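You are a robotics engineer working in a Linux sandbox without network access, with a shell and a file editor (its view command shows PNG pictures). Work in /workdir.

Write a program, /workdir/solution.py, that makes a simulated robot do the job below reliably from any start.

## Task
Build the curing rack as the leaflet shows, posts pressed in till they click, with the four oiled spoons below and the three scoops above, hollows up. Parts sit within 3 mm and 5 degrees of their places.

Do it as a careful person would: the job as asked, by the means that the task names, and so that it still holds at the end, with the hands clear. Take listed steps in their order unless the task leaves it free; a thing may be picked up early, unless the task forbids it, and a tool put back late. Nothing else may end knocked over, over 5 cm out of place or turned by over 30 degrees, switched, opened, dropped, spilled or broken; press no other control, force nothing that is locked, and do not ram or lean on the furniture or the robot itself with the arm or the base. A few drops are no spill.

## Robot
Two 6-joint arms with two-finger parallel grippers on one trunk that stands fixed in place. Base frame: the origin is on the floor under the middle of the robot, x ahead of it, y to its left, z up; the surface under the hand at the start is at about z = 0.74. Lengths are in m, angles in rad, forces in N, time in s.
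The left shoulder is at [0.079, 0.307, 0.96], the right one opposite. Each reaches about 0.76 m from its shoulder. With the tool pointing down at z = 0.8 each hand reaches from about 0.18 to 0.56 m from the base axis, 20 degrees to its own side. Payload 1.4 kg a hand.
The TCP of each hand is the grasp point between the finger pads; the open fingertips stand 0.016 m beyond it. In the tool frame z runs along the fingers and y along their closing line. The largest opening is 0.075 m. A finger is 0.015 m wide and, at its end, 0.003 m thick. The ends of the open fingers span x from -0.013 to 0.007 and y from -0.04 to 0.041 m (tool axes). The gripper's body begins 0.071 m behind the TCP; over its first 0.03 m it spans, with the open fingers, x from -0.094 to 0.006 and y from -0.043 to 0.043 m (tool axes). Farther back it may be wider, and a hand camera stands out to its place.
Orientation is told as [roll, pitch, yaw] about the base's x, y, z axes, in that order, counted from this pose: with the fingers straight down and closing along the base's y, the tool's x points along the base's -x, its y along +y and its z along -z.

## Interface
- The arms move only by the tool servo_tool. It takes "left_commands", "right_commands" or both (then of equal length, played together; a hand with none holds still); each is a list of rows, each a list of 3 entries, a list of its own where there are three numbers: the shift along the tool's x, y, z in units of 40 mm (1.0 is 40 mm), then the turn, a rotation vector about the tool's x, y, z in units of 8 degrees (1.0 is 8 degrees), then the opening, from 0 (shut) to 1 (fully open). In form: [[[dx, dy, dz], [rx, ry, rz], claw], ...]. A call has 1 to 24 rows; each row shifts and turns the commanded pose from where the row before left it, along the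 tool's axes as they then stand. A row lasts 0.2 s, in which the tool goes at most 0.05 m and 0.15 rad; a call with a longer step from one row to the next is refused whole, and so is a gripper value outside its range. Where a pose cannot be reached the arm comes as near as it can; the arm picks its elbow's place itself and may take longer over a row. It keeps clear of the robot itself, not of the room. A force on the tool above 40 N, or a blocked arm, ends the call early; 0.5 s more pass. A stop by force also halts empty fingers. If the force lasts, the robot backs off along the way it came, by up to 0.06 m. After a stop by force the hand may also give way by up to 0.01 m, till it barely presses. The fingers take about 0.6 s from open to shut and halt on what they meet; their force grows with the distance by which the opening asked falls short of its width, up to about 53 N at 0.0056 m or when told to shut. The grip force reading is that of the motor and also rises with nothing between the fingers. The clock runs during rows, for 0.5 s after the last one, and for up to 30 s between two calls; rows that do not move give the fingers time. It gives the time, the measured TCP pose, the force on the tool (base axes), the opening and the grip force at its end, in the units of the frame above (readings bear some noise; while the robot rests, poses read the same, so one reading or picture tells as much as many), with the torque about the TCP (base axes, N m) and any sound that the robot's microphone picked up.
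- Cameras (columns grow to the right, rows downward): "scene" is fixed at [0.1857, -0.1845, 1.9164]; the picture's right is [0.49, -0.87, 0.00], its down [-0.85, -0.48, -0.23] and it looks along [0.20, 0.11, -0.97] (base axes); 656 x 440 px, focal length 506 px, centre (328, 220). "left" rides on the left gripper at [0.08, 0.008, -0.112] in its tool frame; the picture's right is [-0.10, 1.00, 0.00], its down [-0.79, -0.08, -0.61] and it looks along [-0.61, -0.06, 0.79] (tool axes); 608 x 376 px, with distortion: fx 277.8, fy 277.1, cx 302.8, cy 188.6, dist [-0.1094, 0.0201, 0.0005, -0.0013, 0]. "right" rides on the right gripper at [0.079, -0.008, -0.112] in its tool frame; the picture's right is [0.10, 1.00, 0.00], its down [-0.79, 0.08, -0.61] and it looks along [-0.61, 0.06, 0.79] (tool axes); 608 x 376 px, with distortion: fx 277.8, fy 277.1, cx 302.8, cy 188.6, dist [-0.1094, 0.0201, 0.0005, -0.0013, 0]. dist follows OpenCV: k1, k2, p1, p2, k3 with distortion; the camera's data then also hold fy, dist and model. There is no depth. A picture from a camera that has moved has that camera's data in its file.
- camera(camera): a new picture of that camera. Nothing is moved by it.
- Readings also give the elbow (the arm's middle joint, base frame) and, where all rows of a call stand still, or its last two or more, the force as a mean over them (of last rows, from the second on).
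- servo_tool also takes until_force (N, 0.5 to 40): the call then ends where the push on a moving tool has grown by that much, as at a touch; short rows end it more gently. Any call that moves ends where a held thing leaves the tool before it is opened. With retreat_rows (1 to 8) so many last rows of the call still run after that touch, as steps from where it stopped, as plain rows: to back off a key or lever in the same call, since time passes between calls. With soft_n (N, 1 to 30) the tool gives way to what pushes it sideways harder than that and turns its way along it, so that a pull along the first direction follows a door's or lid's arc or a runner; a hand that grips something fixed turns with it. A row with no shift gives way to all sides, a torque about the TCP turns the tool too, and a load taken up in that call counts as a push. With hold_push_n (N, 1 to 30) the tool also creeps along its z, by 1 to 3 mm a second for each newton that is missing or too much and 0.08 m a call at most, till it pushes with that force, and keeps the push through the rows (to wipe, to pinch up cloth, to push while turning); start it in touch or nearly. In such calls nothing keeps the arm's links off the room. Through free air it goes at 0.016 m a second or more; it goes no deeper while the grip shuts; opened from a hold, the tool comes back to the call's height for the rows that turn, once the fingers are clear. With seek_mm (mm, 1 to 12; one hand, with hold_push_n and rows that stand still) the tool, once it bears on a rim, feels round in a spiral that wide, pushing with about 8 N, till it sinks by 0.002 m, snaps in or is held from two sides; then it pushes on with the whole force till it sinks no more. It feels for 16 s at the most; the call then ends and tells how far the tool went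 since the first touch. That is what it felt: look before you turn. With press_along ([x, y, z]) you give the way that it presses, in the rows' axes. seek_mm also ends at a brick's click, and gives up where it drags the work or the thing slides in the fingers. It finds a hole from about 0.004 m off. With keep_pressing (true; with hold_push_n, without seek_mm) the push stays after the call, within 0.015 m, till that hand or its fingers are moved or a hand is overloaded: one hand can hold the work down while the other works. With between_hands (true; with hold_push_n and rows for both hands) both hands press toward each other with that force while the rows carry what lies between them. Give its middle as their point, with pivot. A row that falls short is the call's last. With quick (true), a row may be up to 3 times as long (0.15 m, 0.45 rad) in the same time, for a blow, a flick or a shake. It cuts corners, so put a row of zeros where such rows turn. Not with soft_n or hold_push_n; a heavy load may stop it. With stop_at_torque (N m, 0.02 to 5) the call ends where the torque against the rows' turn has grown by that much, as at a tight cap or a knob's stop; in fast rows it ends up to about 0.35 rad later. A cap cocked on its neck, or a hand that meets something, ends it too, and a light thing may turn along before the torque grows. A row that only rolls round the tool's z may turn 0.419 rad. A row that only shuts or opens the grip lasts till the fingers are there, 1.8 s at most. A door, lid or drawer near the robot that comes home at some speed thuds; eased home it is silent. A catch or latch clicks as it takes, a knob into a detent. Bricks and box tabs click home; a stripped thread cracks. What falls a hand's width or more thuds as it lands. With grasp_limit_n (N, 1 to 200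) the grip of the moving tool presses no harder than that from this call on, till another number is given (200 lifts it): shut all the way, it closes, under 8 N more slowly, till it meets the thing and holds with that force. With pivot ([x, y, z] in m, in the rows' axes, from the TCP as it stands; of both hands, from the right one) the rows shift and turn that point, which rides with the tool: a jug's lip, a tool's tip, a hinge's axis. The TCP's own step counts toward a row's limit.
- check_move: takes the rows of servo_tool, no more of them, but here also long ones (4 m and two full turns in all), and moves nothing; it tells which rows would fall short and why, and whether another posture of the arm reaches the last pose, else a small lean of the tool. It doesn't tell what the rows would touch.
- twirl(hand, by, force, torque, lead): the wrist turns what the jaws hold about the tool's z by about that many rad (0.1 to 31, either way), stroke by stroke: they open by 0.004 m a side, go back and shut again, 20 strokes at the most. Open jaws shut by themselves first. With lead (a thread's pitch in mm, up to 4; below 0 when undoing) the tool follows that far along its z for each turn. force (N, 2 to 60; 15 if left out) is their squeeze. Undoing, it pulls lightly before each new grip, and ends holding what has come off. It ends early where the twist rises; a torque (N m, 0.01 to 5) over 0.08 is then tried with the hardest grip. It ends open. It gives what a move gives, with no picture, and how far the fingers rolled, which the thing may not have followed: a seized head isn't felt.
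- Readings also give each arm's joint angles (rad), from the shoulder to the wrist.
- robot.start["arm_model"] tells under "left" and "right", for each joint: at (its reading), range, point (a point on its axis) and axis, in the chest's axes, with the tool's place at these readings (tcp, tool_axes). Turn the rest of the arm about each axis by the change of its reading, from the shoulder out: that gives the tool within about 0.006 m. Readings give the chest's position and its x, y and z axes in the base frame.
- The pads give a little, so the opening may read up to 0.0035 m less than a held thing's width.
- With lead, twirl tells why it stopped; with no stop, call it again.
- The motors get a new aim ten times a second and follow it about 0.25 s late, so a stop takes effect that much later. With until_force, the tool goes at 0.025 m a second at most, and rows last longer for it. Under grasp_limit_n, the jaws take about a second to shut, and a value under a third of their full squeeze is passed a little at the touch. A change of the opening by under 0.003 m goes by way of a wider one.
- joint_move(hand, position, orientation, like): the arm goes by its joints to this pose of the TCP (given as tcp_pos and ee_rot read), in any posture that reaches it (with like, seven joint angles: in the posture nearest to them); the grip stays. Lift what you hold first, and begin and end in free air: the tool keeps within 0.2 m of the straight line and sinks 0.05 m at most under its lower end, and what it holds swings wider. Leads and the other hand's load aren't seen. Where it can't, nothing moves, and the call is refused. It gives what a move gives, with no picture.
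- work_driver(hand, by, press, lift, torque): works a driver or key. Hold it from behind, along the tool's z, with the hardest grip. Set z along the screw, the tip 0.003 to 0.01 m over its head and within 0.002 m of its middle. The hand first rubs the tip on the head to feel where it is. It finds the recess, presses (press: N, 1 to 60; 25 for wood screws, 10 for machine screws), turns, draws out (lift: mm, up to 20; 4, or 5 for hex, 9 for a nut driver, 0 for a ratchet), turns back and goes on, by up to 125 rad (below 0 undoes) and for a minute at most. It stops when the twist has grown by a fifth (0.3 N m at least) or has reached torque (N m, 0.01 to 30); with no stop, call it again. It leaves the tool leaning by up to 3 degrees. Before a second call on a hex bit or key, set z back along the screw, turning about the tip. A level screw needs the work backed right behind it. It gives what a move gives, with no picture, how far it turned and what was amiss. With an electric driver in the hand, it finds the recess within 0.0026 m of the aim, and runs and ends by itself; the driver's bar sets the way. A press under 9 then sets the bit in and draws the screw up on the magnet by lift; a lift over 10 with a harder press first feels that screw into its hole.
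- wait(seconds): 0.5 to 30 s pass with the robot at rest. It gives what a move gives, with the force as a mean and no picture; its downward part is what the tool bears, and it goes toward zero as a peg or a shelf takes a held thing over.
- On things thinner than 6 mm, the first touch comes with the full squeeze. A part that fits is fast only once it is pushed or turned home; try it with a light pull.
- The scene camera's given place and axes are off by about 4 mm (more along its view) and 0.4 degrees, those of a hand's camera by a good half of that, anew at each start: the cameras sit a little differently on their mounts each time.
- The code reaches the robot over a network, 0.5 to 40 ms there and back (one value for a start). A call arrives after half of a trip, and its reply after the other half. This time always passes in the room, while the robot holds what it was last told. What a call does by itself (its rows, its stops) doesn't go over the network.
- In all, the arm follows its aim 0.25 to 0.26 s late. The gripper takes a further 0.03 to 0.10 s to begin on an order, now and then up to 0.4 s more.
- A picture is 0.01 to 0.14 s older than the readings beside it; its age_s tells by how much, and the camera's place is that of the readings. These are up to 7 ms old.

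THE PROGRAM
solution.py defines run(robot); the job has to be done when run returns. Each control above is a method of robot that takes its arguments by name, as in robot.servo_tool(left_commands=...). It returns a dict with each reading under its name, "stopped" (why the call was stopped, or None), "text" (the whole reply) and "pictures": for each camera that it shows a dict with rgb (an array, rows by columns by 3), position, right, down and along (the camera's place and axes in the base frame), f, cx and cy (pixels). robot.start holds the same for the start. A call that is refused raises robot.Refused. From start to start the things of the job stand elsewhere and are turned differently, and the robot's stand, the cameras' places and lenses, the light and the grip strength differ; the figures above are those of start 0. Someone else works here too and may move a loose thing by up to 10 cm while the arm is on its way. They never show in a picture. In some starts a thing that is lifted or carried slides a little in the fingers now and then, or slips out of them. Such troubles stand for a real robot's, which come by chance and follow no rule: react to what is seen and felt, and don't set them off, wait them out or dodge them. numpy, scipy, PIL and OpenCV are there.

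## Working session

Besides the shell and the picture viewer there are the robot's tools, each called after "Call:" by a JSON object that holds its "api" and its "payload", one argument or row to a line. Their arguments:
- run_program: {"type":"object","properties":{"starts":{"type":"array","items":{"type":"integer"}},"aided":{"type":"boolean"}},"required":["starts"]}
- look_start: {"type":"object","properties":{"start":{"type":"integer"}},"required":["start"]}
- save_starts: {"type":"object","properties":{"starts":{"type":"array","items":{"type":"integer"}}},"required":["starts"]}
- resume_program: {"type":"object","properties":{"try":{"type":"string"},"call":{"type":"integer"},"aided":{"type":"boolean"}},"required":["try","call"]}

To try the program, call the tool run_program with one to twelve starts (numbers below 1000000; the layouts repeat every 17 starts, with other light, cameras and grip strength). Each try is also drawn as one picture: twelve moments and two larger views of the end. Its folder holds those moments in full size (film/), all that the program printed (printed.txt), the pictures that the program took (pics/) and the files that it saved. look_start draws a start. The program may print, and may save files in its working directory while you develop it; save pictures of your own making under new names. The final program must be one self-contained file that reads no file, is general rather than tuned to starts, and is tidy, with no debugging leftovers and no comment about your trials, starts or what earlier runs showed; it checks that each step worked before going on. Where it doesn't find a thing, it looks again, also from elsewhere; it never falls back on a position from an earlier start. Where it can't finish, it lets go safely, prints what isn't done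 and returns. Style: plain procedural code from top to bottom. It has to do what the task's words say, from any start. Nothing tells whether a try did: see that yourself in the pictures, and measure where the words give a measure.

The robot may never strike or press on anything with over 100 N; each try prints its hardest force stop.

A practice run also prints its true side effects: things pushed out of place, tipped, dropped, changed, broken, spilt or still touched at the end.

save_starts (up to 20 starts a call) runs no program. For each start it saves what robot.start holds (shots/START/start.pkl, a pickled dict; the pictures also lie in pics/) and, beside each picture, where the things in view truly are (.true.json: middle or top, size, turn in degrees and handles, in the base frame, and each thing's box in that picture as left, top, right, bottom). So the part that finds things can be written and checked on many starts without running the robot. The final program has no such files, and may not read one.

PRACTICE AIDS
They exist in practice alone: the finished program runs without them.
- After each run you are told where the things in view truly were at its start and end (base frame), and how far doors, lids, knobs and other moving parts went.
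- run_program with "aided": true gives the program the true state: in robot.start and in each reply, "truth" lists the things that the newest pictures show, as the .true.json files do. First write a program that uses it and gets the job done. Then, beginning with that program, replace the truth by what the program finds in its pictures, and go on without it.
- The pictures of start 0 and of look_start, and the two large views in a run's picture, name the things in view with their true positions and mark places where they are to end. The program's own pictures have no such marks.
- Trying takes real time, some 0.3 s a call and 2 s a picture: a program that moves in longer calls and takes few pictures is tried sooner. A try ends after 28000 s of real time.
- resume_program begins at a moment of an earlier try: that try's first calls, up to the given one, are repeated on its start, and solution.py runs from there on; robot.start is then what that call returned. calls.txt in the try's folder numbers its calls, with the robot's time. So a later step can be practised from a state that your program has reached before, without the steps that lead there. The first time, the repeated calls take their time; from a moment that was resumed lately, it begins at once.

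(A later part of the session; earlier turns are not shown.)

```bash
cd /workdir/dev; for r in 96 98 99 100 101 87; do python ov.py 018_start$r | cut -c1-2200; done
```

```text
== 018_start96 SURVEY missing [] T[1 0.6] ASIDE | 58 pos:r50 snap [0.3 0.3]F | 107 pos:r40 snap [0.2 0.2]F | 151 pos:r20 snap [2.9 3.3]F | 205 pos:r10 snap [0.5 0.5]F i (416s) STRAIGHTEN | 267 spobowcom:l30 [0.1 0.2]F i (532s) | 316 spohancom:r10 [0.2 0.1]F i (635s) | 384 spo:l10 [0.6 1.2] | 436 spo:l29 [0.1 0.5] | 465 spo:l10 [1.6 0.4] | 501 spo:l10 [0.2 0.3] i (873s) | 537 spa:l0 [0.9 0 ]F | 564 spa:l0 [0.9 0.1]F | 590 spa:r45 [0.6 0.1]F | 620 spa:r0 [1 0.3]F i (1065s) i (1078s) STRAIGHTEN | 685 scobowcom:r25 [1 0.6]F i (1184s) STRAIGHTEN | 744 scohancom:r20 [1.1 0.2]F i (1302s) | 787 sco:l39s12 [2.7 1.9] i | 853 sco:r30 [1.9 0.7] | 908 sco:l28 [1.8 1.5] | 1003 sco:l10 [0.8 1.6] i (1750s)
== 018_start98 SURVEY missing [] | 36 pos:r40 snap [0.4 0.5]F | 71 pos:r30 snap [0.7 0.8]F | 115 pos:r20 snap [0.3 0.3]F | 155 pos:r10 snap [0.8 1 ]F i (337s) | 192 spobowcom:l10 [0.2 0.2]F i (408s) | 235 spohancom:r10 [0.7 0.3]F i (468s) | 270 spo:l20 [0.7 0.5] | 326 spo:l11 [2 0.3] i | 360 spo:l0 [1.8 0.5] | 400 spo:l0 [1.2 0.8] i (760s) | 468 spa:l0 [1 0.1]F | 495 spa:l0 [0.9 0.2]F | 522 spa:r12 [0.2 0.4]F | 549 spa:r0 [0.9 0.2]F i (951s) i (962s) | 588 scobowcom:r25 [0.3 0.2]F i (1022s) STRAIGHTEN STRAIGHTEN | 670 scohancom:r20 [0.5 0.3]F i (1175s) | 720 sco:l19s12b !pick | 743 sco:l32s7b FORGET@746:scoop FORGET@746:scoop !pick ID3-> [] | 755 sco:l23s12 [3 1.] i | 802 sco:l30 [0.5 0.3] | 833 sco:l10 [0.5 0.4] | 863 sco:l29 !pick | 871 sco:l20 [1.2 0.7] i (1514s)
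== 018_start99 SURVEY missing [] | 36 pos:r40 snap [0.3 0.4]F | 68 pos:r30 snap [0.7 0.8]F | 109 pos:r10 snap [0.7 0.7]F | 138 pos:r10 snap [1.5 1.8]F i (316s) | 179 spobowcom:l25 FORGET@185:spoon !pick ID3-> [] | 195 spobowcom:r20 [0.4 0.1]F i (440s) STRAIGHTEN | 265 spohancom:r10 [0.6 0.2]F i (538s) | 303 spo:l11 T[0.6 0.4] | 329 spo:r10 [0.3 1 ] | 359 spo:l10 [0.8 0.3] | 388 spo:l11 [1.2 0.6] | 420 spo:r9s5b T[0.8 1.5] | 444 spo:l10 [1.3 0.6] i (854s) | 486 spa:l0 [0.8 0.1]F | 516 spa:l0 [0.6 0.1]F | 542 spa:r0 [0.8 0.4]F | 572 spa:l30 [1 0.3]F i (1053s) i (1065s) | 609 scobowcom:r20 [0.3 0.3]F i (1128s) STRAIGHTEN | 669 scohancom:r10 [1 0.5]F i (1236s) | 708 sco:l49s3b FORGET@720:scoop T[8.5 11.7] FORGET@735:scoop ID3-> [] | 742 sco:r10 !pick | 747 sco:r21 [0.4 0.7] | 777 sco:l19s9 [0.5 0.6] | 817 sco:l30 [0.3 1 ] i (1517s)
== 018_start100 SURVEY missing [] | 36 pos:l30 snap [0.9 1 ]F | 73 pos:l30 snap [2.2 2.5]F | 178 pos:r20 snap [0.4 0.5]F | 224 pos:r10 snap [0.2 0.3]F i (450s) | 278 spobowcom:l10 [0.3 0.1]F i (526s) STRAIGHTEN | 347 spohancom:r30 [0.1 0.3]F i (637s) | 390 spo:l10 [0.2 0.2] | 419 spo:l9 [0.8 0.5] | 450 spo:l10 [0.9 0.4] | 485 spo:l6 T[1.1 0.4] | 506 spo:l10 [0.8 0.4] i (890s) | 547 spa:l12 [1.6 0.4]F | 580 spa:l12 [1.2 0.2]F | 612 spa:l20 [0.5 0.4]F | 643 spa:l0 [0.7 0 ]F i (1098s) i (1113s) STRAIGHTEN | 709 scobowcom:r45 [0.3 0.2]F i (1228s) | 754 scohancom:l20 [0.6 0.5]F i (1308s) | 804 sco:l34s3b !pick | 812 sco:l45 T[10.9 0.8] | 844 sco:r38 [1.9 0.9] | 911 sco:l29s15b !pick | 926 sco:l30s1b !pick | 935 sco:l22s8b T[3 1.6] | 961 sco:l30 [0.4 1 ] | 989 sco:l10 FORGET@992:scoop !pick ID3-> [] | 1002 sco:l20 [3.3 3 ] i | 1048 sco:l10 FORGET@1058:scoop !pick ID3-> [] i | 1074 sco:l10 [1.7 0.2] i (1918s)
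== 018_start101 SURVEY missing [] | 36 pos:r40 snap [0.4 0.5]F | 72 pos:r30 snap [3.1 3.7]F | 115 pos:r20 snap [0.7 0.8]F | 145 pos:r9 snap [0.4 0.6]F i (322s) | 189 spobowcom:r20 [0.6 0.2]F i (379s) STRAIGHTEN | 249 spohancom:r0 [0.3 0.2]F i (494s) | 294 spo:l45 [0.4 0.7] | 337 spo:l30 [1 0.9] | 384 spo:l20 [1.2 0.8] | 416 spo:l10 [2 0.5] i (762s) | 469 spa:l12 [0.6 0.1]F | 500 spa:l10 [0.4 0.1]F | 529 spa:r10 [0.8 0.6]F | 558 spa:r0 [1.1 0.3]F i (954s) i (974s) | 596 scobowcom:r30 [0.5 0.3]F i (1031s) STRAIGHTEN | 653 scohancom:r0 [1.4 0.4]F i (1131s) | 692 sco:l24s3b STOP@707 thud BACK_OFF@708 FORGET@708:scoop !travel !put ID3-> [] | 718 sco:l51s8b !pick | 728 sco:l36s1b !pick | 736 sco:l49s8b !pick | 739 sco:l43s1b [2.6 2 ] i | 807 sco:r30 [1.4 0.3] | 840 sco:l52s5b !pick | 852 sco:l52s11b FORGET@855:scoop FORGET@855:scoop !pick ID3-> [] | 864 sco:l44s7b STOP@888 FORGET@892:scoop !line_up !lay !put ASIDE FORGET@896:spoon ID3-> [] | 902 sco:l34 !pick | 910 sco:l42s18 [0.2 1.5] | 949 sco:l20 [0.8 0.2] i | 983 sco:r30 [0.7 0.5] i (1789s)
== 018_start87 SURVEY missing [] | 36 pos:l65 FORGET@40:post !pick ID3-> [] | 53 pos:r50 FORGET@59:post !pick ID3-> [post] ID19-> [] | 123 pos:r50 STOP@128 !pick | 130 pos:r50 FORGET@136:post !pick ID3-> [post] ID19-> [post] | 200 pos:r50 snap [0.3 0.3]F ID0-> [post] ID16-> [] | 304 pos:l25s10 FORGET@309:post !pick ID3-> [] | 319 pos:l30 FORGET@322:post !pick ID3-> [] | 331 pos:l38 FORGET@338:post !pick ID3-> [post] ID19-> [] | 399 pos:l6 FORGET@404:post !pick ID3-> [] | 413 PLAN NONE post | 428 PLAN NONE post | 441 PLAN NONE post | 454 PLAN NONE post | 467 PLAN NONE post | 480 PLAN NONE post | 493 PLAN NONE post | 506 PLAN NONE post | 519 PLAN NONE post | 532 PLAN NONE post | 545 PLAN NONE post FAILED
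```

```bash
cd /workdir; cat src/60_move.py; cat src/40_fit.py
```

```text
# ---------------------------------------------------------------- moving the arms

STIFFNESS = np.array([360, 360, 360, 10, 10, 10]) * 1000.0
SWEEP = np.array([500, 500, 400, 280, 200, 120])
STILL = [[0.0, 0.0, 0.0], [0.0, 0.0, 0.0]]
SAFE_GAP = 14.0
BEARING_FORCE = 13.0
PARK = {hand: aim(220, 430 * side, 280, 20 * side, 10) for hand, side in SIDE.items()}


def call(state, hand, rows, **options):
    """Sends rows to one arm and takes the readings. Tells whether they ran to their end."""
    tool = state["tools"][hand]
    for i in range(0, len(rows), 24):
        reply = state["robot"].servo_tool(**{hand + "_commands": rows[i:i + 24]}, **options)
        take_readings(state, reply)
        listen(state, reply)
        barred = "out of reach" in reply["text"]
        if reply["stopped"] or barred:
            tool.update(command=read_pose(reply, hand), aim=tool["angles"])
            tool["barred"] += [tool["pose"][:3, 3]] * barred
            return False
    return True


def drive(state, hand, postures, pace, free=True, **options):
    """Moves an arm through postures, at most pace mm a row. Tells whether nothing stopped it.

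    In free air the move is reckoned from where the arm stands, which makes up for its lag;
    in touch with something, from where it was last sent.
    """
    tool = state["tools"][hand]
    path = [tool["angles"] if free else tool["aim"]]
    for posture in postures:
        angles = readings_for(tool, posture)
        path += list(np.linspace(path[-1], angles, int(abs(angles - path[-1]).max() / 0.02) + 2)[1:])
    path = np.array(path)
    poses = joint_frames(tool["base"], path)[-1]
    turns = Rotation.from_matrix((inverse(poses[:-1]) @ poses[1:])[:, :3, :3]).magnitude()
    effort = np.maximum(length(np.diff(poses[:, :3, 3], axis=0)) / pace, turns / min(0.135, pace / 200))
    effort = np.r_[0, np.cumsum(effort + 1e-9)]
    speeds = np.ones(int(effort[-1]) + 3)
    speeds[[1, -2, 0, -1]] = 0.7, 0.7, 0.3, 0.3
    marks = np.r_[0, np.cumsum(speeds)] / speeds.sum() * effort[-1]
    poses = joint_frames(tool["base"], np.stack([np.interp(marks, effort, joint) for joint in path.T], -1))[-1]
    poses[:, :3, :3] = poses[:, :3, :3] @ (poses[0, :3, :3].T @ tool["command"][:3, :3])
    steps = [twist_of(step) for step in inverse(poses[:-1]) @ poses[1:]]
    rows = [[list(s[:3] / 40), list(s[3:] / (8 * DEG)), tool["claw"]] for s in steps]
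    tool.update(command=poses[-1], aim=path[-1])
    return call(state, hand, rows + [STILL + [tool["claw"]]], **options)


def set_claw(state, hand, opening, **options):
    tool = state["tools"][hand]
    tool["claw"] = float(np.clip(opening / 75, 0, 1))
    return call(state, hand, [STILL + [tool["claw"]]] * 2, **options)


def straight(tool, start, end):
    """The postures along a straight line between two tool poses, as far as it is within reach."""
    twist = twist_of(inverse(start) @ end)
    count = int(max(length(twist[:3]) / 7, length(twist[3:]) / 0.04)) + 1
    angles, slack = reach_for(tool, np.array([start @ motion(twist * k / count) for k in range(count + 1)]))
    within = np.logical_and.accumulate(slack >= min(slack[0] - 0.002, 0.02))
    return angles[within]


def working_point(tool):
    """The point in the tool's axes whose place matters most: the foot of its load, if it has one."""
    return tool["held"]["pose"][:3, 3] if tool["held"] else np.zeros(3)


def slide(state, hand, pose, pace=15.0, free=True, **options):
    """Moves the tool along a straight line. Tells whether nothing stopped it."""
    tool = state["tools"][hand]
    start = joint_frames(true_base(tool), true_angles(tool) + (not free) * (tool["aim"] - tool["angles"]))[-1]
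    postures = straight(tool, start, pose)
    return drive(state, hand, postures[min(1, len(postures) - 1):], pace, free, **options)


def nudge(state, hand, offset, spin=(0, 0, 0), pace=5.0):
    """Shifts the working point from where it stands, and turns the tool about it."""
    tool = state["tools"][hand]
    point = tool["pose"] @ shift(*working_point(tool))
    change = shift(*point[:3, 3]) @ motion(np.r_[offset, spin]) @ shift(*-point[:3, 3])
    return slide(state, hand, change @ tool["pose"], pace)


def borne(state, hand):
    """Whether something pushes the tool up harder than the friction of the joints would."""
    return state["reply"][hand + "_wrist_force"][2] > BEARING_FORCE


def lower(state, hand, pose):
    """Goes down to a tool pose in short steps that keep the working point on its line, till something bears it."""
    tool = state["tools"][hand]
    for _ in range(int(miss(tool, pose)[2] / 4) + 3):
        x, y, z = miss(tool, pose)
        if z < 0.8 or not nudge(state, hand, [-x / 2, -y / 2, -min(z, 4)], -0.5 * askew(tool, pose)):
            break
        if borne(state, hand) or askew(tool, pose, 2)[:2].any():
            break


def miss(tool, pose):
    """How far the working point is from where it would be at a tool pose."""
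    return ((tool["pose"] - pose) @ np.r_[working_point(tool), 1])[:3]


def askew(tool, pose, leeway=1.0):
    """How far the tool is turned from a pose, about those of the table's axes where it is too far."""
    turned = twist_of(tool["pose"] @ inverse(pose))[3:]
    long_load = tool["held"] is not None and tool["held"]["kind"] in COMBS
    return turned * (abs(turned) > leeway * DEG * np.array([1.3, 1.3, 0.45 if long_load else 1.3]))


def aligned(tool, pose, within, leeway=1.0):
    return length(miss(tool, pose) * [1, 1, 0.5]) < within * leeway and not askew(tool, pose, leeway).any()


def settle(state, hand, pose, within):
    """Corrects the tool's place in small moves till it is aligned with a pose.

    The joints stick and then jump, so a move makes up for only a share of the miss.
    The share grows along an axis in which the arm doesn't yield.
    """
    tool = state["tools"][hand]
    if length(miss(tool, pose)) > 6 or askew(tool, pose, 2).any():
        slide(state, hand, pose, 5)
    axes, shares, last = turn(2, tool["angles"][0])[:3, :3], np.full(3, 0.5), np.zeros(3)
    for _ in range(10):
        off = miss(tool, pose) @ axes
        shares = np.select([off * last > 0.6 * last ** 2, off * last < 0], [np.minimum(1.5 * shares, 1.3), 0.4], shares)
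        last = off
        if borne(state, hand):
            nudge(state, hand, [0, 0, 3])
            break
        if aligned(tool, pose, within) or not nudge(state, hand, -axes @ (shares * off), -0.8 * askew(tool, pose)):
            break


def swing(start, end):
    return np.linspace(start, end, int(abs(end - start) @ SWEEP / 22) + 2)


def margins(state, tool, postures):
    """The least room that the arm and its load have in each posture."""
    opening = tool["opening"] if tool["held"] else 75 * tool["claw"]
    return np.minimum(*clearance(state, tool, postures, opening, load=tool["held"]))


def ways_out(state, tool, pose):
    """Paths from a tool pose to open space: straight up, then lifting the shoulder."""
    column = straight(tool, pose, shift(z=180) @ pose)
    rooms = margins(state, tool, column)
    fine = np.logical_and.accumulate(rooms >= min(rooms[0] - 3, 6))
    ways = []
    for top in sorted({min(i, fine.sum() - 1) for i in (0, 4, 9, 16, 26)}):
        for lift in (0, 0.15, 0.35, 0.6):
            arc = swing(column[top], column[top] - [0, lift, 0, 0, 0, 0])[1:]
            gaps = margins(state, tool, arc)
            if gaps[-1] >= SAFE_GAP and gaps.min() >= min(rooms[top] - 0.5, SAFE_GAP):
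                ways.append(np.vstack([column[:top + 1], arc]))
    return ways


def plan_route(state, tool, pose):
    """Postures that take the arm and its load to a tool pose with room to spare, or None."""
    def span(*postures):
        return length(np.diff(np.vstack(postures), axis=0) * SWEEP).sum()

    def clear(start, end):
        return margins(state, tool, swing(start, end)).min() >= SAFE_GAP

    outs, ins = ways_out(state, tool, tool["pose"]), [way[::-1] for way in ways_out(state, tool, pose)]
    pairs = sorted(((out, back) for out in outs for back in ins), key=lambda pair: span(*pair))
    for out, back in pairs[:12] + pairs[12::max(1, len(pairs) // 40)]:
        if clear(out[-1], back[0]):
            return np.vstack([out, back])
    for _ in range(150 * bool(pairs)):
        out, back = pairs[state["random"].integers(len(pairs))]
        via = (out[-1] + back[0]) / 2 + state["random"].normal(0, 0.35, 6) - [0, 0.3, 0, 0, 0, 0]
        if reach_for(tool, joint_frames(true_base(tool), via)[-1])[1] > 0.1 and clear(out[-1], via) and clear(via, back[0]):
            return np.vstack([out, via, back])
    return None


def back_off(state, hand):
    """Takes an arm that is hemmed in a little way to where it has more room."""
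    tool = state["tools"][hand]
    offsets = np.array(grid((-20, 0, 20), (-20, 0, 20), (0, 20)))
    poses = shift(*offsets[..., None] * [0.25, 0.5, 0.75, 1]) @ tool["pose"]
    angles, slack = reach_for(tool, poses)
    rooms = margins(state, tool, angles)
    slide(state, hand, poses[(rooms.min(1) + rooms[:, -1] - 100 * (slack[:, -1] < 0.03)).argmax(), -1], 8)


def park(state, hand):
    """Takes an arm out of the other one's way, unless it is already. Tells whether it is."""
    return any(length(state["tools"][hand]["pose"][:3, 3] - PARK[hand][:3, 3]) < 40 or travel(state, hand, PARK[hand])
               for _ in range(3))


def travel(state, hand, pose, opening=None):
    """Takes an arm to a tool pose, after parking the other one. Tells whether it got there."""
    tool = state["tools"][hand]
    if pose is not PARK[hand] and not park(state, OTHER[hand]):
        return False
    for _ in range(3):
        if not ways_out(state, tool, tool["pose"]):
            back_off(state, hand)
    if opening is not None:
        tool["claw"] = min(opening / 75, 1)
    route = plan_route(state, tool, pose)
    if route is None:
        return False
    tight = np.flatnonzero(margins(state, tool, route) >= SAFE_GAP)[-1]
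    if drive(state, hand, route[1:tight + 1], 28.0 if tool["held"] else 40.0) and drive(state, hand, route[tight:], 15.0):
        return length(tool["pose"][:3, 3] - pose[:3, 3]) < 12
    back_off(state, hand)
    if holds(state, hand):
        look(state, hand, [tool["held"]])
    return False


def photograph(state, hand):
    reply = state["robot"].camera(camera=hand)
    listen(state, reply)
    return new_view(state, hand, reply["pictures"][hand])


# ---------------------------------------------------------------- fitting outlines to pictures
#
# Colours are (brightness, redness, blueness) as logarithms, relative to the table's colour.
# For each material: the colour of a level face, that of an upright one, and their spread.

LOOKS = np.array([
    [(0.00, 0.00, 0.00), (0.00, 0.00, 0.00), (0.28, 0.05, 0.05)],
    [(0.24, 0.42, -0.29), (-0.55, 0.42, -0.34), (0.25, 0.07, 0.08)],
    [(0.45, 0.37, -0.14), (-0.45, 0.41, -0.22), (0.28, 0.07, 0.07)],
    [(0.50, 0.37, -0.15), (-0.05, 0.45, -0.25), (0.30, 0.08, 0.08)],
    [(0.61, 0.24, -0.08), (0.00, 0.30, -0.20), (0.28, 0.07, 0.10)],
    [(0.30, 0.31, -0.22), (0.10, 0.31, -0.22), (0.25, 0.06, 0.14)],
    [(-0.22, 0.31, -0.01), (-1.05, 0.32, -0.12), (0.33, 0.10, 0.07)],
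    [(-0.70, 0.49, -0.35), (-0.70, 0.49, -0.35), (0.45, 0.15, 0.18)],
    [(-1.40, 0.43, -0.11), (-1.40, 0.43, -0.11), (0.55, 0.14, 0.10)],
    [(0.70, 0.17, 0.07), (0.60, 0.17, 0.07), (0.30, 0.07, 0.08)],
    [(-0.55, 0.18, 0.06), (-0.75, 0.19, 0.05), (0.30, 0.06, 0.06)],
    [(-0.55, 0.18, 0.06), (-0.75, 0.19, 0.05), (0.30, 0.06, 0.06)]])
TABLE_TINT = np.array([0.8, -0.18, -0.09])
VIEW_SIGMA = np.array([0.15, 0.15, 0.15, 0.08 * DEG, 0.08 * DEG, 0.08 * DEG])
SWELL_SIGMA = 0.5
UNEVENNESS = {"spoon": 0.6, "scoop": 0.9}


def log_colour(rgb):
    logs = np.log(np.maximum(rgb, 0) + np.float32(5))
    return np.stack([logs.mean(-1), logs[..., 0] - logs[..., 1], logs[..., 2] - logs[..., 1]], -1)


def plain_colour(colour):
    green = colour[..., 0] - (colour[..., 1] + colour[..., 2]) / 3
    return np.exp(np.stack([green + colour[..., 1], green, green + colour[..., 2]], -1)) - 5


def project(view, points):
    """Pixels of points in the camera's axes; those outside the lens's field land far off."""
    depth = np.maximum(points[..., 2], 1)
    x, y = points[..., 0] / depth, points[..., 1] / depth
    k1, k2, p1, p2, k3 = view["dist"]
    r = np.minimum(x * x + y * y, 3)
    scale = 1 + r * (k1 + r * (k2 + r * k3))
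    u = x * scale + 2 * p1 * x * y + p2 * (r + 2 * x * x)
    v = y * scale + p1 * (r + 2 * y * y) + 2 * p2 * x * y
    pixels = np.stack([view["f"] * u + view["cx"], view["fy"] * v + view["cy"]], -1)
    return np.where(((r < 3) & (depth > 1))[..., None], pixels, -1000).astype(np.float32)


def in_picture(view, pixels, border):
    return ((pixels > border) & (pixels < view["size"] - 1 - border)).all(-1)


def sample(image, pixels):
    return cv2.remap(image, pixels[..., 0], pixels[..., 1], cv2.INTER_LINEAR, borderMode=cv2.BORDER_REPLICATE)


def new_view(state, hand, picture):
    """Prepares a picture: the arm's posture in it and the colour of the table in its light."""
    tool = state["tools"][hand]
    rgb = cv2.GaussianBlur(picture["rgb"].astype(np.float32), (0, 0), 0.6)
    angles, _ = joint_angles(tool["base"], read_camera(picture) @ inverse(tool["mount"]))
    view = {key: picture[key] for key in ("f", "fy", "cx", "cy", "dist")}
    view.update(hand=hand, rgb=rgb, size=np.array(rgb.shape[1::-1]), mount=tool["mount"], angles=angles,
                opening=tool["opening"])
    colours = log_colour(rgb[2::4, 2::4]).reshape(-1, 3)
    if tool["tints"]:
        table = np.median(tool["tints"], 0)
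    else:
        table = np.median(log_colour(rgb[320:360, 220:390]).reshape(-1, 3), 0) + TABLE_TINT
    for width in (0.08, 0.06, 0.05, 0.04):
        near = length((colours - table) / [0.7, width, width]) < 1
        if near.mean() > 0.04:
            table = np.median(colours[near], 0)
    if near.mean() > 0.1:
        tool["tints"].append(table)
    view["table"] = table
    return view


def recall(state, view):
    """Puts the estimate's arm where it stood for a view."""
    set_posture(state, view["hand"], view["angles"], view["opening"])
    return state["tools"][view["hand"]]["camera"]


def stage(state, view):
    """The things that may show in a view, with their poses."""
    other = state["tools"][OTHER[view["hand"]]]
    return [(thing, world_pose(thing)) for thing in state["things"] if thing["parent"] is not other]


def cast(scene, eye, rays):
    """What the rays meet first: distance, index in the scene (-1: table), material and normal."""
    distance = eye[2] / np.maximum(-rays[:, 2], 1e-3)
    owner = np.full(len(rays), -1)
    material = np.full(len(rays), TABLE)
    normal = np.tile([0.0, 0.0, 1.0], (len(rays), 1))
    for index, (thing, pose) in enumerate(scene):
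        shape = SHAPES[thing["kind"]]
        origin = (eye - pose[:3, 3]) @ pose[:3, :3]
        local = rays @ pose[:3, :3] + 1e-9
        a, b = (shape["low"] - origin) / local, (shape["high"] - origin) / local
        near = np.flatnonzero(np.maximum(np.minimum(a, b).max(1), 0) < np.minimum(np.maximum(a, b).min(1), distance))
        if not len(near):
            continue
        planes = shape["planes"]
        slope = local[near].astype(np.float32) @ planes[:, :3].T + np.float32(1e-9)
        crossing = -(planes[:, :3] @ origin + planes[:, 3]).astype(np.float32) / slope
        entries = np.where(slope < 0, crossing, np.float32(0))
        enter = np.maximum.reduceat(entries, shape["starts"], 1)
        leave = np.minimum.reduceat(np.where(slope > 0, crossing, np.float32(1e9)), shape["starts"], 1)
        first = np.where((enter < leave) & (enter > 0), enter, np.float32(1e9)).min(1)
        hit = first < distance[near]
        near, first = near[hit], first[hit]
        facing = planes[(entries[hit] == first[:, None]).argmax(1), :3]
        distance[near], owner[near], material[near] = first, index, shape["material"]
        normal[near] = facing @ pose[:3, :3].T
        spot = origin + local[near] * first[:, None]
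        for x, y, z, a, b in shape["holes"]:
            material[near[length((spot - [x, y, z]) / [a, b, 0.3]) < 1]] = shape["lining"]
    return distance, owner, material, normal


def render(scene, view, camera, rays):
    """Like cast, but with the colour to be expected in place of the normal. The hand casts a shadow."""
    distance, owner, material, normal = cast(scene, camera[:3, 3], rays)
    upright = (1 - np.clip(normal[:, 2], 0, 1)) ** 2.5
    colour = LOOKS[material, 0] + (LOOKS[material, 1] - LOOKS[material, 0]) * upright[:, None]
    x, y, z = apply(view["mount"] @ inverse(camera), camera[:3, 3] + rays * distance[:, None]).T
    under = np.clip([(25 - x) / 15, (x + 110) / 30, (60 - abs(y)) / 30, (70 - z) / 50], 0, 1).prod(0)
    colour[:, 0] -= (material < STEEL) * under * (0.65 * (1 - upright) + 0.9 * upright * np.clip(-z / 12, 0, 1))
    return distance, owner, material, colour


def outline(scene, index, view, camera, most):
    """Points on the edges of a thing that should show in a view, with the colours beside them."""
    thing, pose = scene[index]
    shape = SHAPES[thing["kind"]]
    to_camera = inverse(camera) @ pose
    eye = inverse(to_camera)[:3, 3]
    front = ((eye - shape["points"])[:, None] * shape["normals"]).sum(-1) > 0
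    chosen = np.flatnonzero((front[:, 0] != front[:, 1]) | front[:, 0] & shape["sharp"])
    points, tangents = shape["points"][chosen], shape["tangents"][chosen]
    pixels = project(view, apply(to_camera, points))
    along = project(view, apply(to_camera, points + 0.2 * tangents)) - pixels
    spans = length(along) / 0.2 * shape["spans"][chosen] * in_picture(view, pixels, 3)
    step = max(3, spans.sum() / most)
    picks = np.searchsorted(np.cumsum(spans), np.arange(step / 2, spans.sum(), step))
    if len(picks) < 6:
        return None
    points, pixels, along = points[picks], pixels[picks], unit(along[picks])
    across = unit(np.cross(points - eye, tangents[picks]))
    sideways = along[:, ::-1] * [1, -1]
    scale = ((project(view, apply(to_camera, points + 0.2 * across)) - pixels) * sideways).sum(1) / 0.2
    sideways, scale = sideways * np.sign(scale)[:, None], np.maximum(abs(scale), 0.05)
    beside = points + np.array([-2.2, -0.3, 0.3, 2.2])[:, None, None] * across / scale[:, None]
    hits = render(scene, view, camera, unit(beside - eye).reshape(-1, 3) @ pose[:3, :3].T)
    distance, owner, material, colour = [h.reshape((4, -1) + h.shape[1:]) for h in hits]
    before = distance < length(points - eye) - 1.5
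    good = ~(before[1] & before[2]) & ~(before & (owner != index)).any(0) & (material != UNSEEN).all(0)
    good &= (length(colour[1] - colour[2]) > 0.1) & (length(colour[0] - colour[3]) > 0.15)
    for outer, inner in ((0, 1), (3, 2)):
        rounded = shape["smooth"] & (owner[outer] == index) & (owner[inner] == index)
        good &= rounded | (length(colour[outer] - colour[inner]) < 0.3)
    if good.sum() < 6:
        return None
    return dict(pixels=pixels[good], along=along[good], sideways=sideways[good], step=step,
                rows=(scale[:, None] * np.c_[across, np.cross(points, across)])[good],
                outward=((owner[0] == index) * 1.0 - (owner[3] == index))[good],
                colours=colour[::3, good], materials=material[::3, good], points=points[good])


def edge_peaks(view, edges, reach):
    """For each outline point the likeliest edges within reach pixels: offsets and weights.

    Shadows darken both sides of an edge, so a change of hue counts for more than one of brightness.
    """
    offsets = np.arange(-int(reach) * 2 - 8, int(reach) * 2 + 9) / 2
    lines = edges["pixels"][:, None] + offsets[:, None] * edges["sideways"][:, None]
    profile = sum(sample(view["rgb"], (lines + k * edges["along"][:, None]).astype(np.float32))
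                  for k in (-1.2, 0, 1.2)) / 3
    change, grey = profile[:, 2:] - profile[:, :-2], unit(profile[:, 1:-1] + 3)
    slope = np.sqrt((change ** 2).sum(-1) - 0.92 * (change * grey).sum(-1) ** 2 + 1e-3)
    left, middle, right = slope[:, 2:-4], slope[:, 3:-3], slope[:, 4:-2]
    seen = np.stack([profile[:, :-8], profile[:, 8:]])
    expected = np.minimum(plain_colour(edges["colours"] + view["table"]), 255)[:, :, None]
    light = (seen.sum(-1, keepdims=True) + 6) / (expected.sum(-1, keepdims=True) + 6)
    hues = (log_colour(seen) - log_colour(expected * light))[..., 1:] / LOOKS[edges["materials"], 2, None, 1:]
    common, apart = np.log(light[0] * light[1])[..., 0] / 2, np.log(light[0] / light[1])[..., 0]
    misfit = ((hues[0] + hues[1]) ** 2 / 4 + (hues[0] - hues[1]) ** 2 / 2).sum(-1)
    misfit += (common / np.where(common < 0, 0.7, 0.35)) ** 2 + (apart / 0.42) ** 2
    strength = np.clip((middle - 0.8) / (0.6 + 0.012 * profile[:, 4:-4].mean(-1)), 0, 1)
    weight = ((middle > left) & (middle >= right)) * strength / (1 + (misfit / 10) ** 2)
    place = offsets[4:-4] + 0.25 * (right - left) / np.maximum(2 * middle - left - right, 1e-6)
    best = np.argsort(-weight, 1)[:, :4]
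    weight = np.take_along_axis(weight, best, 1)
    return np.take_along_axis(place, best, 1) * (weight > 0), weight


def match(state, edges, places, weights, mean, covariance, tries, blur):
    """The motion that lays the outline on the edges found, searched from several beginnings.

    A seventh number takes up how much fatter or thinner than life the thing shows.
    Blur is how many pixels the edges may lie off a well placed outline.
    """
    rows, mean = np.c_[edges["rows"], edges["outward"]], np.r_[mean, 0]
    covariance = block_diag(covariance, SWELL_SIGMA ** 2)
    precision = np.linalg.inv(covariance)
    spread = np.sqrt(((rows @ covariance) * rows).sum(1).mean())
    guesses = state["random"].normal(size=(tries, 7)) @ np.linalg.cholesky(covariance).T * 1.3 + mean
    guesses[0] = 0
    products = (rows[:, :, None] * rows[:, None]).reshape(-1, 49)
    worth = 1 / (1 + len(rows) / 40)
    for sigma in np.geomspace(max(1.5 * blur, spread * 0.5), blur, 10):
        errors = places - (guesses @ rows.T)[..., None]
        likely = weights * np.exp(-0.5 * (errors / sigma) ** 2)
        total = likely.sum(-1) + 0.1
        information = ((likely.sum(-1) / total) @ products).reshape(-1, 7, 7) * worth / sigma ** 2
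        gradient = ((likely * places).sum(-1) / total) @ rows * worth / sigma ** 2
        guesses = np.linalg.solve(information + precision, (gradient + precision @ mean)[..., None])[..., 0]
    surprise = ((guesses - mean) @ precision * (guesses - mean)).sum(1)
    best = np.argmax(np.log(total).sum(1) / 4 - surprise / 2)
    information, gradient = information[best], gradient[best]
    share = information[:6, 6] / (information[6, 6] + precision[6, 6])
    return dict(twist=guesses[best, :6], surprise=surprise[best], support=likely[best].max(-1).mean(),
                information=information[:6, :6] - np.outer(share, information[6, :6]),
                gradient=gradient[:6] - share * gradient[6])


def measure(state, thing, view, most=160, size_sigma=0.0):
    """Fits a thing to a view. Nothing is changed yet; None where too little of it shows.

    Size_sigma is the share by which its size, and so its distance, may mislead. That of a carved thing does.
    """
    camera = state["tools"][view["hand"]]["camera"]
    scene = stage(state, view)
    index = [t is thing for t, _ in scene].index(True)
    pose, eye = scene[index][1], world_pose(camera)
    rows = jacobian(state, thing, pose) - jacobian(state, camera, pose)
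    noise = np.diag(VIEW_SIGMA ** 2)
    covariance = rows @ state["covariance"] @ rows.T + noise
    twist, fit = np.zeros(6), None
    for attempt in range(4):
        scene[index] = (thing, pose @ motion(twist))
        edges = outline(scene, index, view, eye, most)
        if edges is None:
            return None
        spread = np.sqrt(((edges["rows"] @ covariance) * edges["rows"]).sum(1).max())
        blur = max(0.8, UNEVENNESS.get(thing["kind"], 0) * np.median(length(edges["rows"][:, :3])))
        reach = np.clip(2.5 * (spread + blur), 3, 30 if attempt == 0 else 3 + 2.5 * blur)
        places, weights = edge_peaks(view, edges, reach)
        fit = match(state, edges, places, weights, -twist, covariance, 24 if attempt == 0 and spread > 1.2 else 1, blur)
        gradient = fit["gradient"] + fit["information"] @ twist
        twist = twist + fit["twist"]
        if abs(edges["rows"] @ fit["twist"]).max() < 1.5:
            break
    sight = (inverse(pose) @ eye)[:3, 3]
    if thing["kind"] in CARVED and length(sight) < 200:
        size_sigma = max(size_sigma, 0.018)
    noise[:3, :3] += np.outer(sight, sight) * size_sigma ** 2
    soften = np.linalg.inv(np.eye(6) + fit["information"] @ noise)
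    fit.update(rows=rows, information=soften @ fit["information"], gradient=soften @ gradient,
               twist=twist, shown=len(edges["rows"]) * edges["step"], edges=edges)
    return fit


def presence(state, thing, view):
    """Of 100 points in a thing, how many show like it in a view, and how many like the background."""
    camera = world_pose(state["tools"][view["hand"]]["camera"])
    points = apply(world_pose(thing), SHAPES[thing["kind"]]["inside"])
    pixels = project(view, apply(inverse(camera), points))
    shown = in_picture(view, pixels, 3)
    if not shown.any():
        return 0, 0
    rays = unit(points[shown] - camera[:3, 3])
    others = [entry for entry in stage(state, view) if entry[0] is not thing]
    front, behind = render([(thing, world_pose(thing))], view, camera, rays), render(others, view, camera, rays)
    seen = log_colour(sample(view["rgb"], pixels[None, shown])[0])
    own, other = [log_colour(np.minimum(plain_colour(hit[3] + view["table"]), 255)) for hit in (front, behind)]
    spread = [0.6, 0.08, 0.12]
    telling = (front[0] < behind[0]) & (length((own - other) / spread) > 2) & (behind[2] != UNSEEN)
    alike = length((seen - own) / spread) < length((seen - other) / spread)
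    return (telling & alike).sum(), (telling & ~alike).sum()


def accept(state, fit):
    fuse(state, fit["rows"], fit["information"], fit["gradient"])
```

```bash
cd /workdir; cat src/30_estimate.py | sed -n 1,186p; cat dev/hook.py
```

```text
# ---------------------------------------------------------------- the estimate
#
# A thing is a dict with its kind, its pose on its parent (None, the board, a tool, ...) and its
# slot in the covariance. A tool has 18 numbers there: errors of its joints' zeros, errors that
# depend on the posture, and the error of its base.

ZERO_SIGMA = np.full(6, 1.3 * DEG)
WOBBLE_SIGMA = np.array([0.07, 0.1, 0.1, 0.15, 0.15, 0.15]) * DEG
WOBBLE_RANGE = np.array([0.03, 0.5, 0.5, 0.5, 0.3, 0.3])
BASE_SIGMA = np.array([1.5, 1.5, 2.5, 0.6 * DEG, 0.6 * DEG, 0.01 * DEG])
MOUNT_SIGMA = np.array([2.5, 2.5, 2.5, 0.3 * DEG, 0.3 * DEG, 0.3 * DEG])
FLAT_SIGMA = np.array([6, 6, 0.15, 0.1 * DEG, 0.1 * DEG, 4 * DEG])


def new_slot(state, sigma):
    start = len(state["covariance"])
    state["covariance"] = np.pad(state["covariance"], (0, len(sigma)))
    slot = slice(start, start + len(sigma))
    state["covariance"][slot, slot] = np.diag(np.square(sigma))
    return slot


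def add_thing(state, kind, pose, sigma, parent=None):
    thing = dict(kind=kind, pose=pose, parent=parent, slot=new_slot(state, sigma),
                 failures=0, fast=False, seen=False, doubtful=False, tumbled=kind == "post" and parent is None)
    state["things"].append(thing)
    return thing


def remove_thing(state, thing):
    state["things"] = [t for t in state["things"] if t is not thing and t["parent"] is not thing]


def is_among(thing, things):
    return any(thing is other for other in things)


def things_of(state, *kinds):
    return [t for t in state["things"] if t["kind"] in kinds]


def in_hand(thing):
    return "hand" in (thing["parent"] or {})


def world_pose(thing):
    return thing["pose"] if thing["parent"] is None else world_pose(thing["parent"]) @ thing["pose"]


def middle_of(thing):
    shape = SHAPES[thing["kind"]]
    return apply(world_pose(thing), (shape["low"] + shape["high"])[None] / 2)[0]


def set_pose(state, thing, pose, parent, sigma, axes=None):
    """Forgets what was known of a thing. Sigma is along its own axes or those of the pose axes."""
    thing["pose"] = pose if parent is None else inverse(world_pose(parent)) @ pose
    thing["parent"] = parent
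    spread = np.diag(sigma) if axes is None else adjoint(inverse(pose) @ axes) * sigma
    slot, covariance = thing["slot"], state["covariance"]
    covariance[slot, :] = covariance[:, slot] = 0
    covariance[slot, slot] = spread @ spread.T


def loosen(state, thing, sigma, axes=None):
    """Allows for a thing having moved by about sigma."""
    spread = np.diag(sigma) if axes is None else adjoint(inverse(world_pose(thing)) @ axes) * sigma
    state["covariance"][thing["slot"], thing["slot"]] += spread @ spread.T


def pose_tool(tool):
    """Sets a tool's true pose, and how it depends on the arm's errors, from the joint readings."""
    base = true_base(tool)
    frames = joint_frames(base, true_angles(tool))
    tool["pose"] = frames[-1]
    back = inverse(frames[-1])
    joints = np.array([adjoint(back @ f)[:, 3 + axis] for f, axis in zip(frames, JOINT_AXES)]).T
    tool["jacobian"] = np.hstack([joints, joints, adjoint(back @ base)])


def true_base(tool):
    return tool["base"] @ motion(tool["errors"][12:])


def true_angles(tool):
    return tool["angles"] + tool["droop"] + tool["errors"][:6] + tool["errors"][6:12]


def readings_for(tool, angles):
    """The joint readings at which the arm truly stands in a posture."""
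    return angles - droop(angles) - tool["errors"][:6] - tool["errors"][6:12]


def unsettle(state, tool, kept=np.zeros(6), size=1.0):
    """Lets what is known of the errors that depend on an arm's posture and load fade."""
    wobble = slice(tool["slot"].start + 6, tool["slot"].start + 12)
    covariance = state["covariance"]
    covariance[wobble, :] *= kept[:, None]
    covariance[:, wobble] *= kept
    covariance[wobble, wobble] += np.diag((size * WOBBLE_SIGMA) ** 2 * (1 - kept ** 2))
    tool["errors"][6:12] *= kept
    pose_tool(tool)


def set_posture(state, hand, angles, opening):
    tool = state["tools"][hand]
    kept = np.exp(-length(angles - tool["angles"]) / WOBBLE_RANGE)
    tool.update(angles=angles, droop=droop(angles), opening=opening)
    for finger, side in zip(tool["fingers"], (1, -1)):
        finger["pose"] = shift(0, side * opening / 2, 0)
    unsettle(state, tool, kept)


def jacobian(state, thing, frame):
    """How the numbers of the estimate move a thing, as a motion in the axes of frame."""
    result = np.zeros((6, len(state["covariance"])))
    back = inverse(frame)
    while thing is not None:
        if thing["slot"] is not None:
            result[:, thing["slot"]] = adjoint(back @ world_pose(thing)) @ thing.get("jacobian", np.eye(6))
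        thing = thing["parent"]
    return result


def fuse(state, rows, information, gradient):
    """Kalman update with a measurement of the motion rows @ numbers."""
    spread = state["covariance"] @ rows.T
    gain = spread @ np.linalg.inv(np.eye(6) + information @ rows @ spread)
    change = gain @ gradient
    covariance = state["covariance"] - gain @ information @ spread.T
    state["covariance"] = (covariance + covariance.T) / 2
    for tool in state["tools"].values():
        tool["errors"] += change[tool["slot"]]
        pose_tool(tool)
    for thing in state["things"] + [tool["camera"] for tool in state["tools"].values()]:
        if thing["slot"] is not None:
            thing["pose"] = thing["pose"] @ motion(change[thing["slot"]])


def read_pose(reply, hand):
    pose = shift(*np.array(reply[hand + "_tcp_pos"]) * 1000 - [0, 0, TABLE_HEIGHT])
    pose[:3, :3] = Rotation.from_euler("xyz", reply[hand + "_ee_rot"]).as_matrix()
    return pose @ turn(1, np.pi)


def read_camera(picture):
    pose = shift(*np.array(picture["position"]) * 1000 - [0, 0, TABLE_HEIGHT])
    u, _, v = np.linalg.svd(np.array([picture["right"], picture["down"], picture["along"]]).T)
    pose[:3, :3] = u @ v
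    return pose


def listen(state, reply):
    state["snaps"] += any(sound in str(reply.get("heard")) for sound in ("snap", "click"))


def take_readings(state, reply):
    state["reply"] = reply
    for hand, tool in state["tools"].items():
        angles, _ = joint_angles(tool["base"], read_pose(reply, hand))
        set_posture(state, hand, angles, 1000 * reply[hand + "_gripper_width"])


def new_state(robot):
    start = robot.start
    state = dict(robot=robot, covariance=np.zeros((0, 0)), things=[], lost=[], missed=[], tools={},
                 snaps=0, surveys=0, random=np.random.default_rng(0))
    chest = np.array(start["chest position"]) * 1000 - [0, 0, TABLE_HEIGHT]
    for hand, side in SIDE.items():
        mount = inverse(read_pose(start, hand)) @ read_camera(start["pictures"][hand])
        tool = dict(hand=hand, parent=None, base=shift(*chest + [60, 300 * side, 0]), mount=mount,
                    slot=new_slot(state, np.r_[ZERO_SIGMA, WOBBLE_SIGMA, BASE_SIGMA]),
                    errors=np.zeros(18), angles=np.zeros(6), command=read_pose(start, hand),
                    claw=1.0, held=None, tints=[], barred=[])
        tool["camera"] = dict(parent=tool, pose=mount, slot=new_slot(state, MOUNT_SIGMA))
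        parts = [dict(kind=kind, parent=tool, pose=np.eye(4), slot=None)
                 for kind in ("finger+", "finger-", "palm")]
        tool["fingers"] = parts[:2]
        state["things"] += parts
        state["tools"][hand] = tool
    state["board"] = add_thing(state, "board", shift(z=-100), np.zeros(6))
    state["board"]["adrift"] = False
    take_readings(state, start)
    return state




# ---- development only
import pickle as _pk, time as _tm, sys as _sys, os as _os, traceback as _tb
np.set_printoptions(precision=1, suppress=True, linewidth=200)
_CAP = 2300
_N = dict(calls=0, looks=0, f=None, t=0)
def _say(*a): print(f"[{_N['calls']} {_N['t']:.0f}s]", *a, file=_N['f'], flush=True)
class _Rec:
    def __init__(s, r):
        s.r = r; s.start = r.start; s.Refused = r.Refused; s.f = open('log.pkl', 'wb'); s.put('start', {}, r.start)
    def put(s, name, kw, rep):
        rep = dict(rep); rep.pop('text', None) if name == 'camera' else None
        rep['pictures'] = {c: dict(p, rgb=cv2.imencode('.png', p['rgb'], [cv2.IMWRITE_PNG_COMPRESSION, 1])[1]) for c, p in rep.get('pictures', {}).items()}
        _pk.dump((name, kw, rep), s.f); s.f.flush()
    def __getattr__(s, name):
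        def f(**kw):
            rep = getattr(s.r, name)(**kw); s.put(name, kw, rep); _N['calls'] += 1; _N['t'] = rep.get('time', _N['t'])
            if _N['t'] > _CAP: raise TimeoutError('cap')
            if rep.get('stopped'): _say('   STOPPED', rep['stopped'])
            if rep.get('heard'): _say('   HEARD', rep['heard'])
            for l in rep.get('text', '').split('\n'):
                if 'out of reach' in l.lower(): _say('   TEXT', l[:200])
            return rep
        return f
def _dump(state, fn, *more):
    _pk.dump((dict(state, robot=None, reply={k: v for k, v in state['reply'].items() if k != 'pictures'}, **({} if fn.startswith('ck') else dict(field=None, table=None, heights=None))),) + more, open(fn, 'wb'))
def _tw(P): t = twist_of(P); return np.r_[t[:3], t[3:] / DEG]
def _wrap(name):
    def deco(g):
        f = globals()[name]; globals()[name] = lambda *a, **k: g(f, *a, **k)
    return deco
@_wrap('look')
def _(f, state, hand, focus=()):
    before = [(t, t['pose']) for t in focus]; tp = state['tools'][hand]['pose']; _N['looks'] += 1
    _dump(state, f"lk/{_N['calls'] + 1}.pkl", hand, list(focus))
    v = f(state, hand, focus)
    _say('  look', hand, 'tool', _tw(inverse(tp) @ state['tools'][hand]['pose']), *[f"{t['kind']} {_tw(inverse(p) @ t['pose'])}" for t, p in before])
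    im = cv2.resize(v['rgb'].clip(0, 255).astype('u1')[:, :, ::-1], None, fx=1.5, fy=1.5, interpolation=cv2.INTER_CUBIC)
    sc = stage(state, v); cam = world_pose(state['tools'][hand]['camera'])
    for i in range(len(sc)):
        e = outline(sc, i, v, cam, 120)
        if e is not None:
            pl, w = edge_peaks(v, e, 3)
            for p, k in zip(e['pixels'], (w * np.exp(-.5 * (pl / .8) ** 2)).max(1)):
                cv2.circle(im, tuple(int(x) for x in np.round(((p + .5) * 1.5 - .5) * 8)), 6, (255, 80, 0) if k > .4 else (0, 0, 255), -1, cv2.LINE_AA, 3)
    cv2.imwrite(f"lk/{_N['calls']}.jpg", im)
    return v
@_wrap('forget')
def _(f, state, thing): _say('  FORGET', thing['kind'], world_pose(thing)[:3, 3]); return f(state, thing)
@_wrap('settle')
def _(f, state, hand, pose, *a):
    T = state['tools'][hand]; m0 = miss(T, pose); c0 = _N['calls']; _N['quiet'] = 1; f(state, hand, pose, *a); _N['quiet'] = 0
    _say('    settle', m0, '->', miss(T, pose), twist_of(T['pose'] @ inverse(pose))[3:] / DEG, 'n', _N['calls'] - c0, f"e{T['angles'][2]:.2f}")
@_wrap('lower')
def _(f, state, hand, pose):
    T = state['tools'][hand]; m0 = miss(T, pose); _N['quiet'] = 1; r = f(state, hand, pose); _N['quiet'] = 0
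    _say('    lower', m0, '->', miss(T, pose), twist_of(T['pose'] @ inverse(pose))[3:] / DEG, 'F', np.array(state['reply'][hand + '_wrist_force'])); return r
@_wrap('slide')
def _(f, state, hand, pose, *a, **k):
    r = f(state, hand, pose, *a, **k); T = state['tools'][hand]
    if _N.get('quiet'): return r
    _say('    slide', pose[:3, 3], 'err', T['pose'][:3, 3] - pose[:3, 3], _tw(inverse(pose) @ T['pose'])[3:], 'F', np.array(state['reply'][hand + '_wrist_force'])); return r
@_wrap('travel')
def _(f, state, hand, pose, *a):
    r = f(state, hand, pose, *a); _say('  travel', hand, pose[:3, 3], r, 'err', state['tools'][hand]['pose'][:3, 3] - pose[:3, 3]); return r
@_wrap('set_claw')
def _(f, state, hand, opening, **k):
    r = f(state, hand, opening, **k); _say('    claw', round(opening, 1), '->', round(state['tools'][hand]['opening'], 1)); return r
@_wrap('plan_fetch')
def _(f, state, things, goals):
    _dump(state, f"ck{_N['calls']}.pkl"); r = f(state, things, goals)
    if r is None: _say('PLAN NONE', goals[0]['kind'])
    else:
        P = world_pose(r['thing']) @ r['grip']
        _say('PLAN', goals[0]['kind'], goals[0]['pose'][:3, 3], r['hand'], 'at', P[:3, 3], f"tilt {np.arccos(-P[2, 2]) / DEG:.0f} pinch {r['pinch']} w {r['widths'][1]:.1f} cost {r['cost']:.1f} skew {r['skew']:.0f} roll {np.arcsin(P[2, 1]) / DEG:.0f}")
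    return r
@_wrap('press')
def _(f, state, hand, goal):
    d = globals()['drive']; T = state['tools'][hand]; p0 = goal_pose(goal)
    def dd(*a, **k):
        r = d(*a, **k); _say('    press', _tw(inverse(p0) @ world_pose(T['held'])), 'F', np.array(state['reply'][hand + '_wrist_force'])); return r
    globals()['drive'] = dd
    try: return f(state, hand, goal)
    finally: globals()['drive'] = d
@_wrap('feel')
def _(f, state, hand, goal):
    r = f(state, hand, goal); _say(f'   feel {r:.1f} of {goal["entry"]}', _tw(inverse(goal_pose(goal)) @ world_pose(state['tools'][hand]['held']))); return r
@_wrap('put')
def _(f, state, hand, goal):
    t = state['tools'][hand]['held']; r = f(state, hand, goal)
    _say(' put', r, goal['kind'], 'board' if goal['parent'] else 'table', goal['pose'][:3, 3], 'off', np.array(misplacement(t, goal)), 'fast' * t['fast']); return r
@_wrap('do_step')
def _(f, state, goals):
    r = f(state, goals); _say('STEP', goals[0]['kind'], r, *[np.array(misplacement(occupant(state, g, 15), g)) for g in goals if occupant(state, g, 15)]); return r
@_wrap('identify')
def _(f, state, views):
    m = missing(state); f(state, views); _say('IDENTIFY', len(views), m, '->', missing(state))
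@_wrap('map_obstacles')
def _(f, state, views):
    f(state, views); _say('SURVEY missing', missing(state))
for _n in ('back_off', 'inspect', 'leave', 'pick', 'straighten', 'clear_the_way', 'engage', 'line_up', 'set_aside', 'thread', 'lay', 'plug'):
    @_wrap(_n)
    def _(f, *a, _n=_n):
        r = f(*a); _say(' ' + _n, r); return r
@_wrap('stand_upright')
def _(f, state, hand, goal):
    t = state['tools'][hand]['held']; a = _tw(inverse(goal_pose(goal)) @ world_pose(t)); f(state, hand, goal); _say('   upright', a, '->', _tw(inverse(goal_pose(goal)) @ world_pose(t)))
@_wrap('leaning')
def _(f, posts):
    r = f(posts)
    if posts: _say('  leans', *[lean(p) for p in posts], len(r))
    return r
_run = run
def run(robot):
    cv2.setNumThreads(1); _os.makedirs('lk', exist_ok=True); _N['f'] = open('trace.txt', 'w')
    try: _run(_Rec(robot))
    except Exception: _say(_tb.format_exc()); print(_tb.format_exc()[-150:])
    print('cpu', round(_tm.process_time()), 'calls', _N['calls'], 'looks', _N['looks'])
```

```bash
cd /workdir/runs/018_start87; grep -n "IDENTIFY\|FOUND\|FORGET\|PLAN\|STOP" trace.txt | cut -c1-220 | head -50; ls; du -sh /workdir/runs; df -h /workdir | tail -1
```

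```text
3:[36 64s] PLAN post [-122.   39.    6.] left at [ 335.8 -342.7   85.7] tilt 65 pinch [ 0.  0. 76.] w 18.0 cost 12.2 skew 0 roll 0
6:[40 102s]   FORGET post [ 337.2 -347.2    6.5]
15:[53 134s] IDENTIFY 3 ['post'] -> []
16:[53 134s] PLAN post [-122.   39.    6.] right at [ 383.7 -345.9   86.6] tilt 50 pinch [ 0.  0. 76.] w 18.0 cost 12.9 skew 0 roll -0
22:[59 151s]   FORGET post [ 386.9 -346.1    6.4]
32:[71 179s] IDENTIFY 3 ['post'] -> ['post']
67:[123 279s] IDENTIFY 19 ['post'] -> []
68:[123 279s] PLAN post [-122.   39.    6.] right at [ 483.7 -344.3   86.5] tilt 50 pinch [ 0.  0. 76.] w 18.0 cost 13.0 skew 0 roll -0
72:[128 300s]    STOPPED stopped in row 6 (right hand): the force on the tool changed by as much as was asked; the commanded pose now lies on the row's line, as far along as the tool got
77:[130 303s] PLAN post [-122.   39.    6.] right at [ 433.3 -345.    86.5] tilt 50 pinch [ 0.  0. 76.] w 18.0 cost 13.0 skew 0 roll -0
83:[136 314s]   FORGET post [ 436.9 -345.1    6.3]
93:[148 339s] IDENTIFY 3 ['post'] -> ['post']
128:[200 441s] IDENTIFY 19 ['post'] -> ['post']
129:[200 441s] PLAN post [-122.   39.    6.] right at [ 484.3 -342.4   86.5] tilt 50 pinch [ 0.  0. 76.] w 18.0 cost 14.1 skew 0 roll -0
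168:[251 525s] IDENTIFY 0 ['post'] -> ['post']
203:[304 628s] IDENTIFY 16 ['post'] -> []
204:[304 628s] PLAN post [-122.  -39.    6.] left at [353.    1.2  26.6] tilt 25 pinch [ 0.  0. 45.] w 22.0 cost 21.5 skew 10 roll 25
208:[309 651s]   FORGET post [357.6  47.6  22. ]
216:[319 675s] IDENTIFY 3 ['post'] -> []
217:[319 675s] PLAN post [-122.  -39.    6.] left at [358.9  68.8  30.6] tilt 30 pinch [ 0.  0. 62.] w 18.0 cost 10.9 skew 0 roll 13
220:[322 688s]   FORGET post [362.5 134.   29.4]
228:[331 708s] IDENTIFY 3 ['post'] -> []
229:[331 708s] PLAN post [-122.  -39.    6.] left at [356.3  71.6  33.1] tilt 38 pinch [ 0.  0. 62.] w 18.0 cost 7.6 skew 0 roll -2
235:[338 727s]   FORGET post [353.8   5.5  27.5]
245:[349 750s] IDENTIFY 3 ['post'] -> ['post']
279:[399 846s] IDENTIFY 19 ['post'] -> []
280:[399 846s] PLAN post [-122.  -39.    6.] left at [371.5  71.5  34.5] tilt 6 pinch [ 0.  0. 76.] w 17.0 cost 24.0 skew 0 roll 0
284:[404 875s]   FORGET post [366.   -4.6  23.1]
292:[413 895s] IDENTIFY 3 ['post'] -> []
293:[413 895s] PLAN NONE post
303:[428 946s] PLAN NONE post
312:[441 986s] PLAN NONE post
321:[454 1028s] PLAN NONE post
330:[467 1071s] PLAN NONE post
339:[480 1112s] PLAN NONE post
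348:[493 1154s] PLAN NONE post
357:[506 1197s] PLAN NONE post
366:[519 1239s] PLAN NONE post
375:[532 1280s] PLAN NONE post
384:[545 1322s] PLAN NONE post
calls.txt
ck123.pkl
ck130.pkl
ck200.pkl
ck304.pkl
ck319.pkl
ck331.pkl
ck36.pkl
ck399.pkl
ck413.pkl
ck428.pkl
ck441.pkl
ck454.pkl
ck467.pkl
ck480.pkl
ck493.pkl
ck506.pkl
ck519.pkl
ck53.pkl
ck532.pkl
ck545.pkl
film.png
lk
printed.txt
solution.py
trace.txt
6.8G	/workdir/runs
/dev/vda        252G  8.4G   73G  11% /
```

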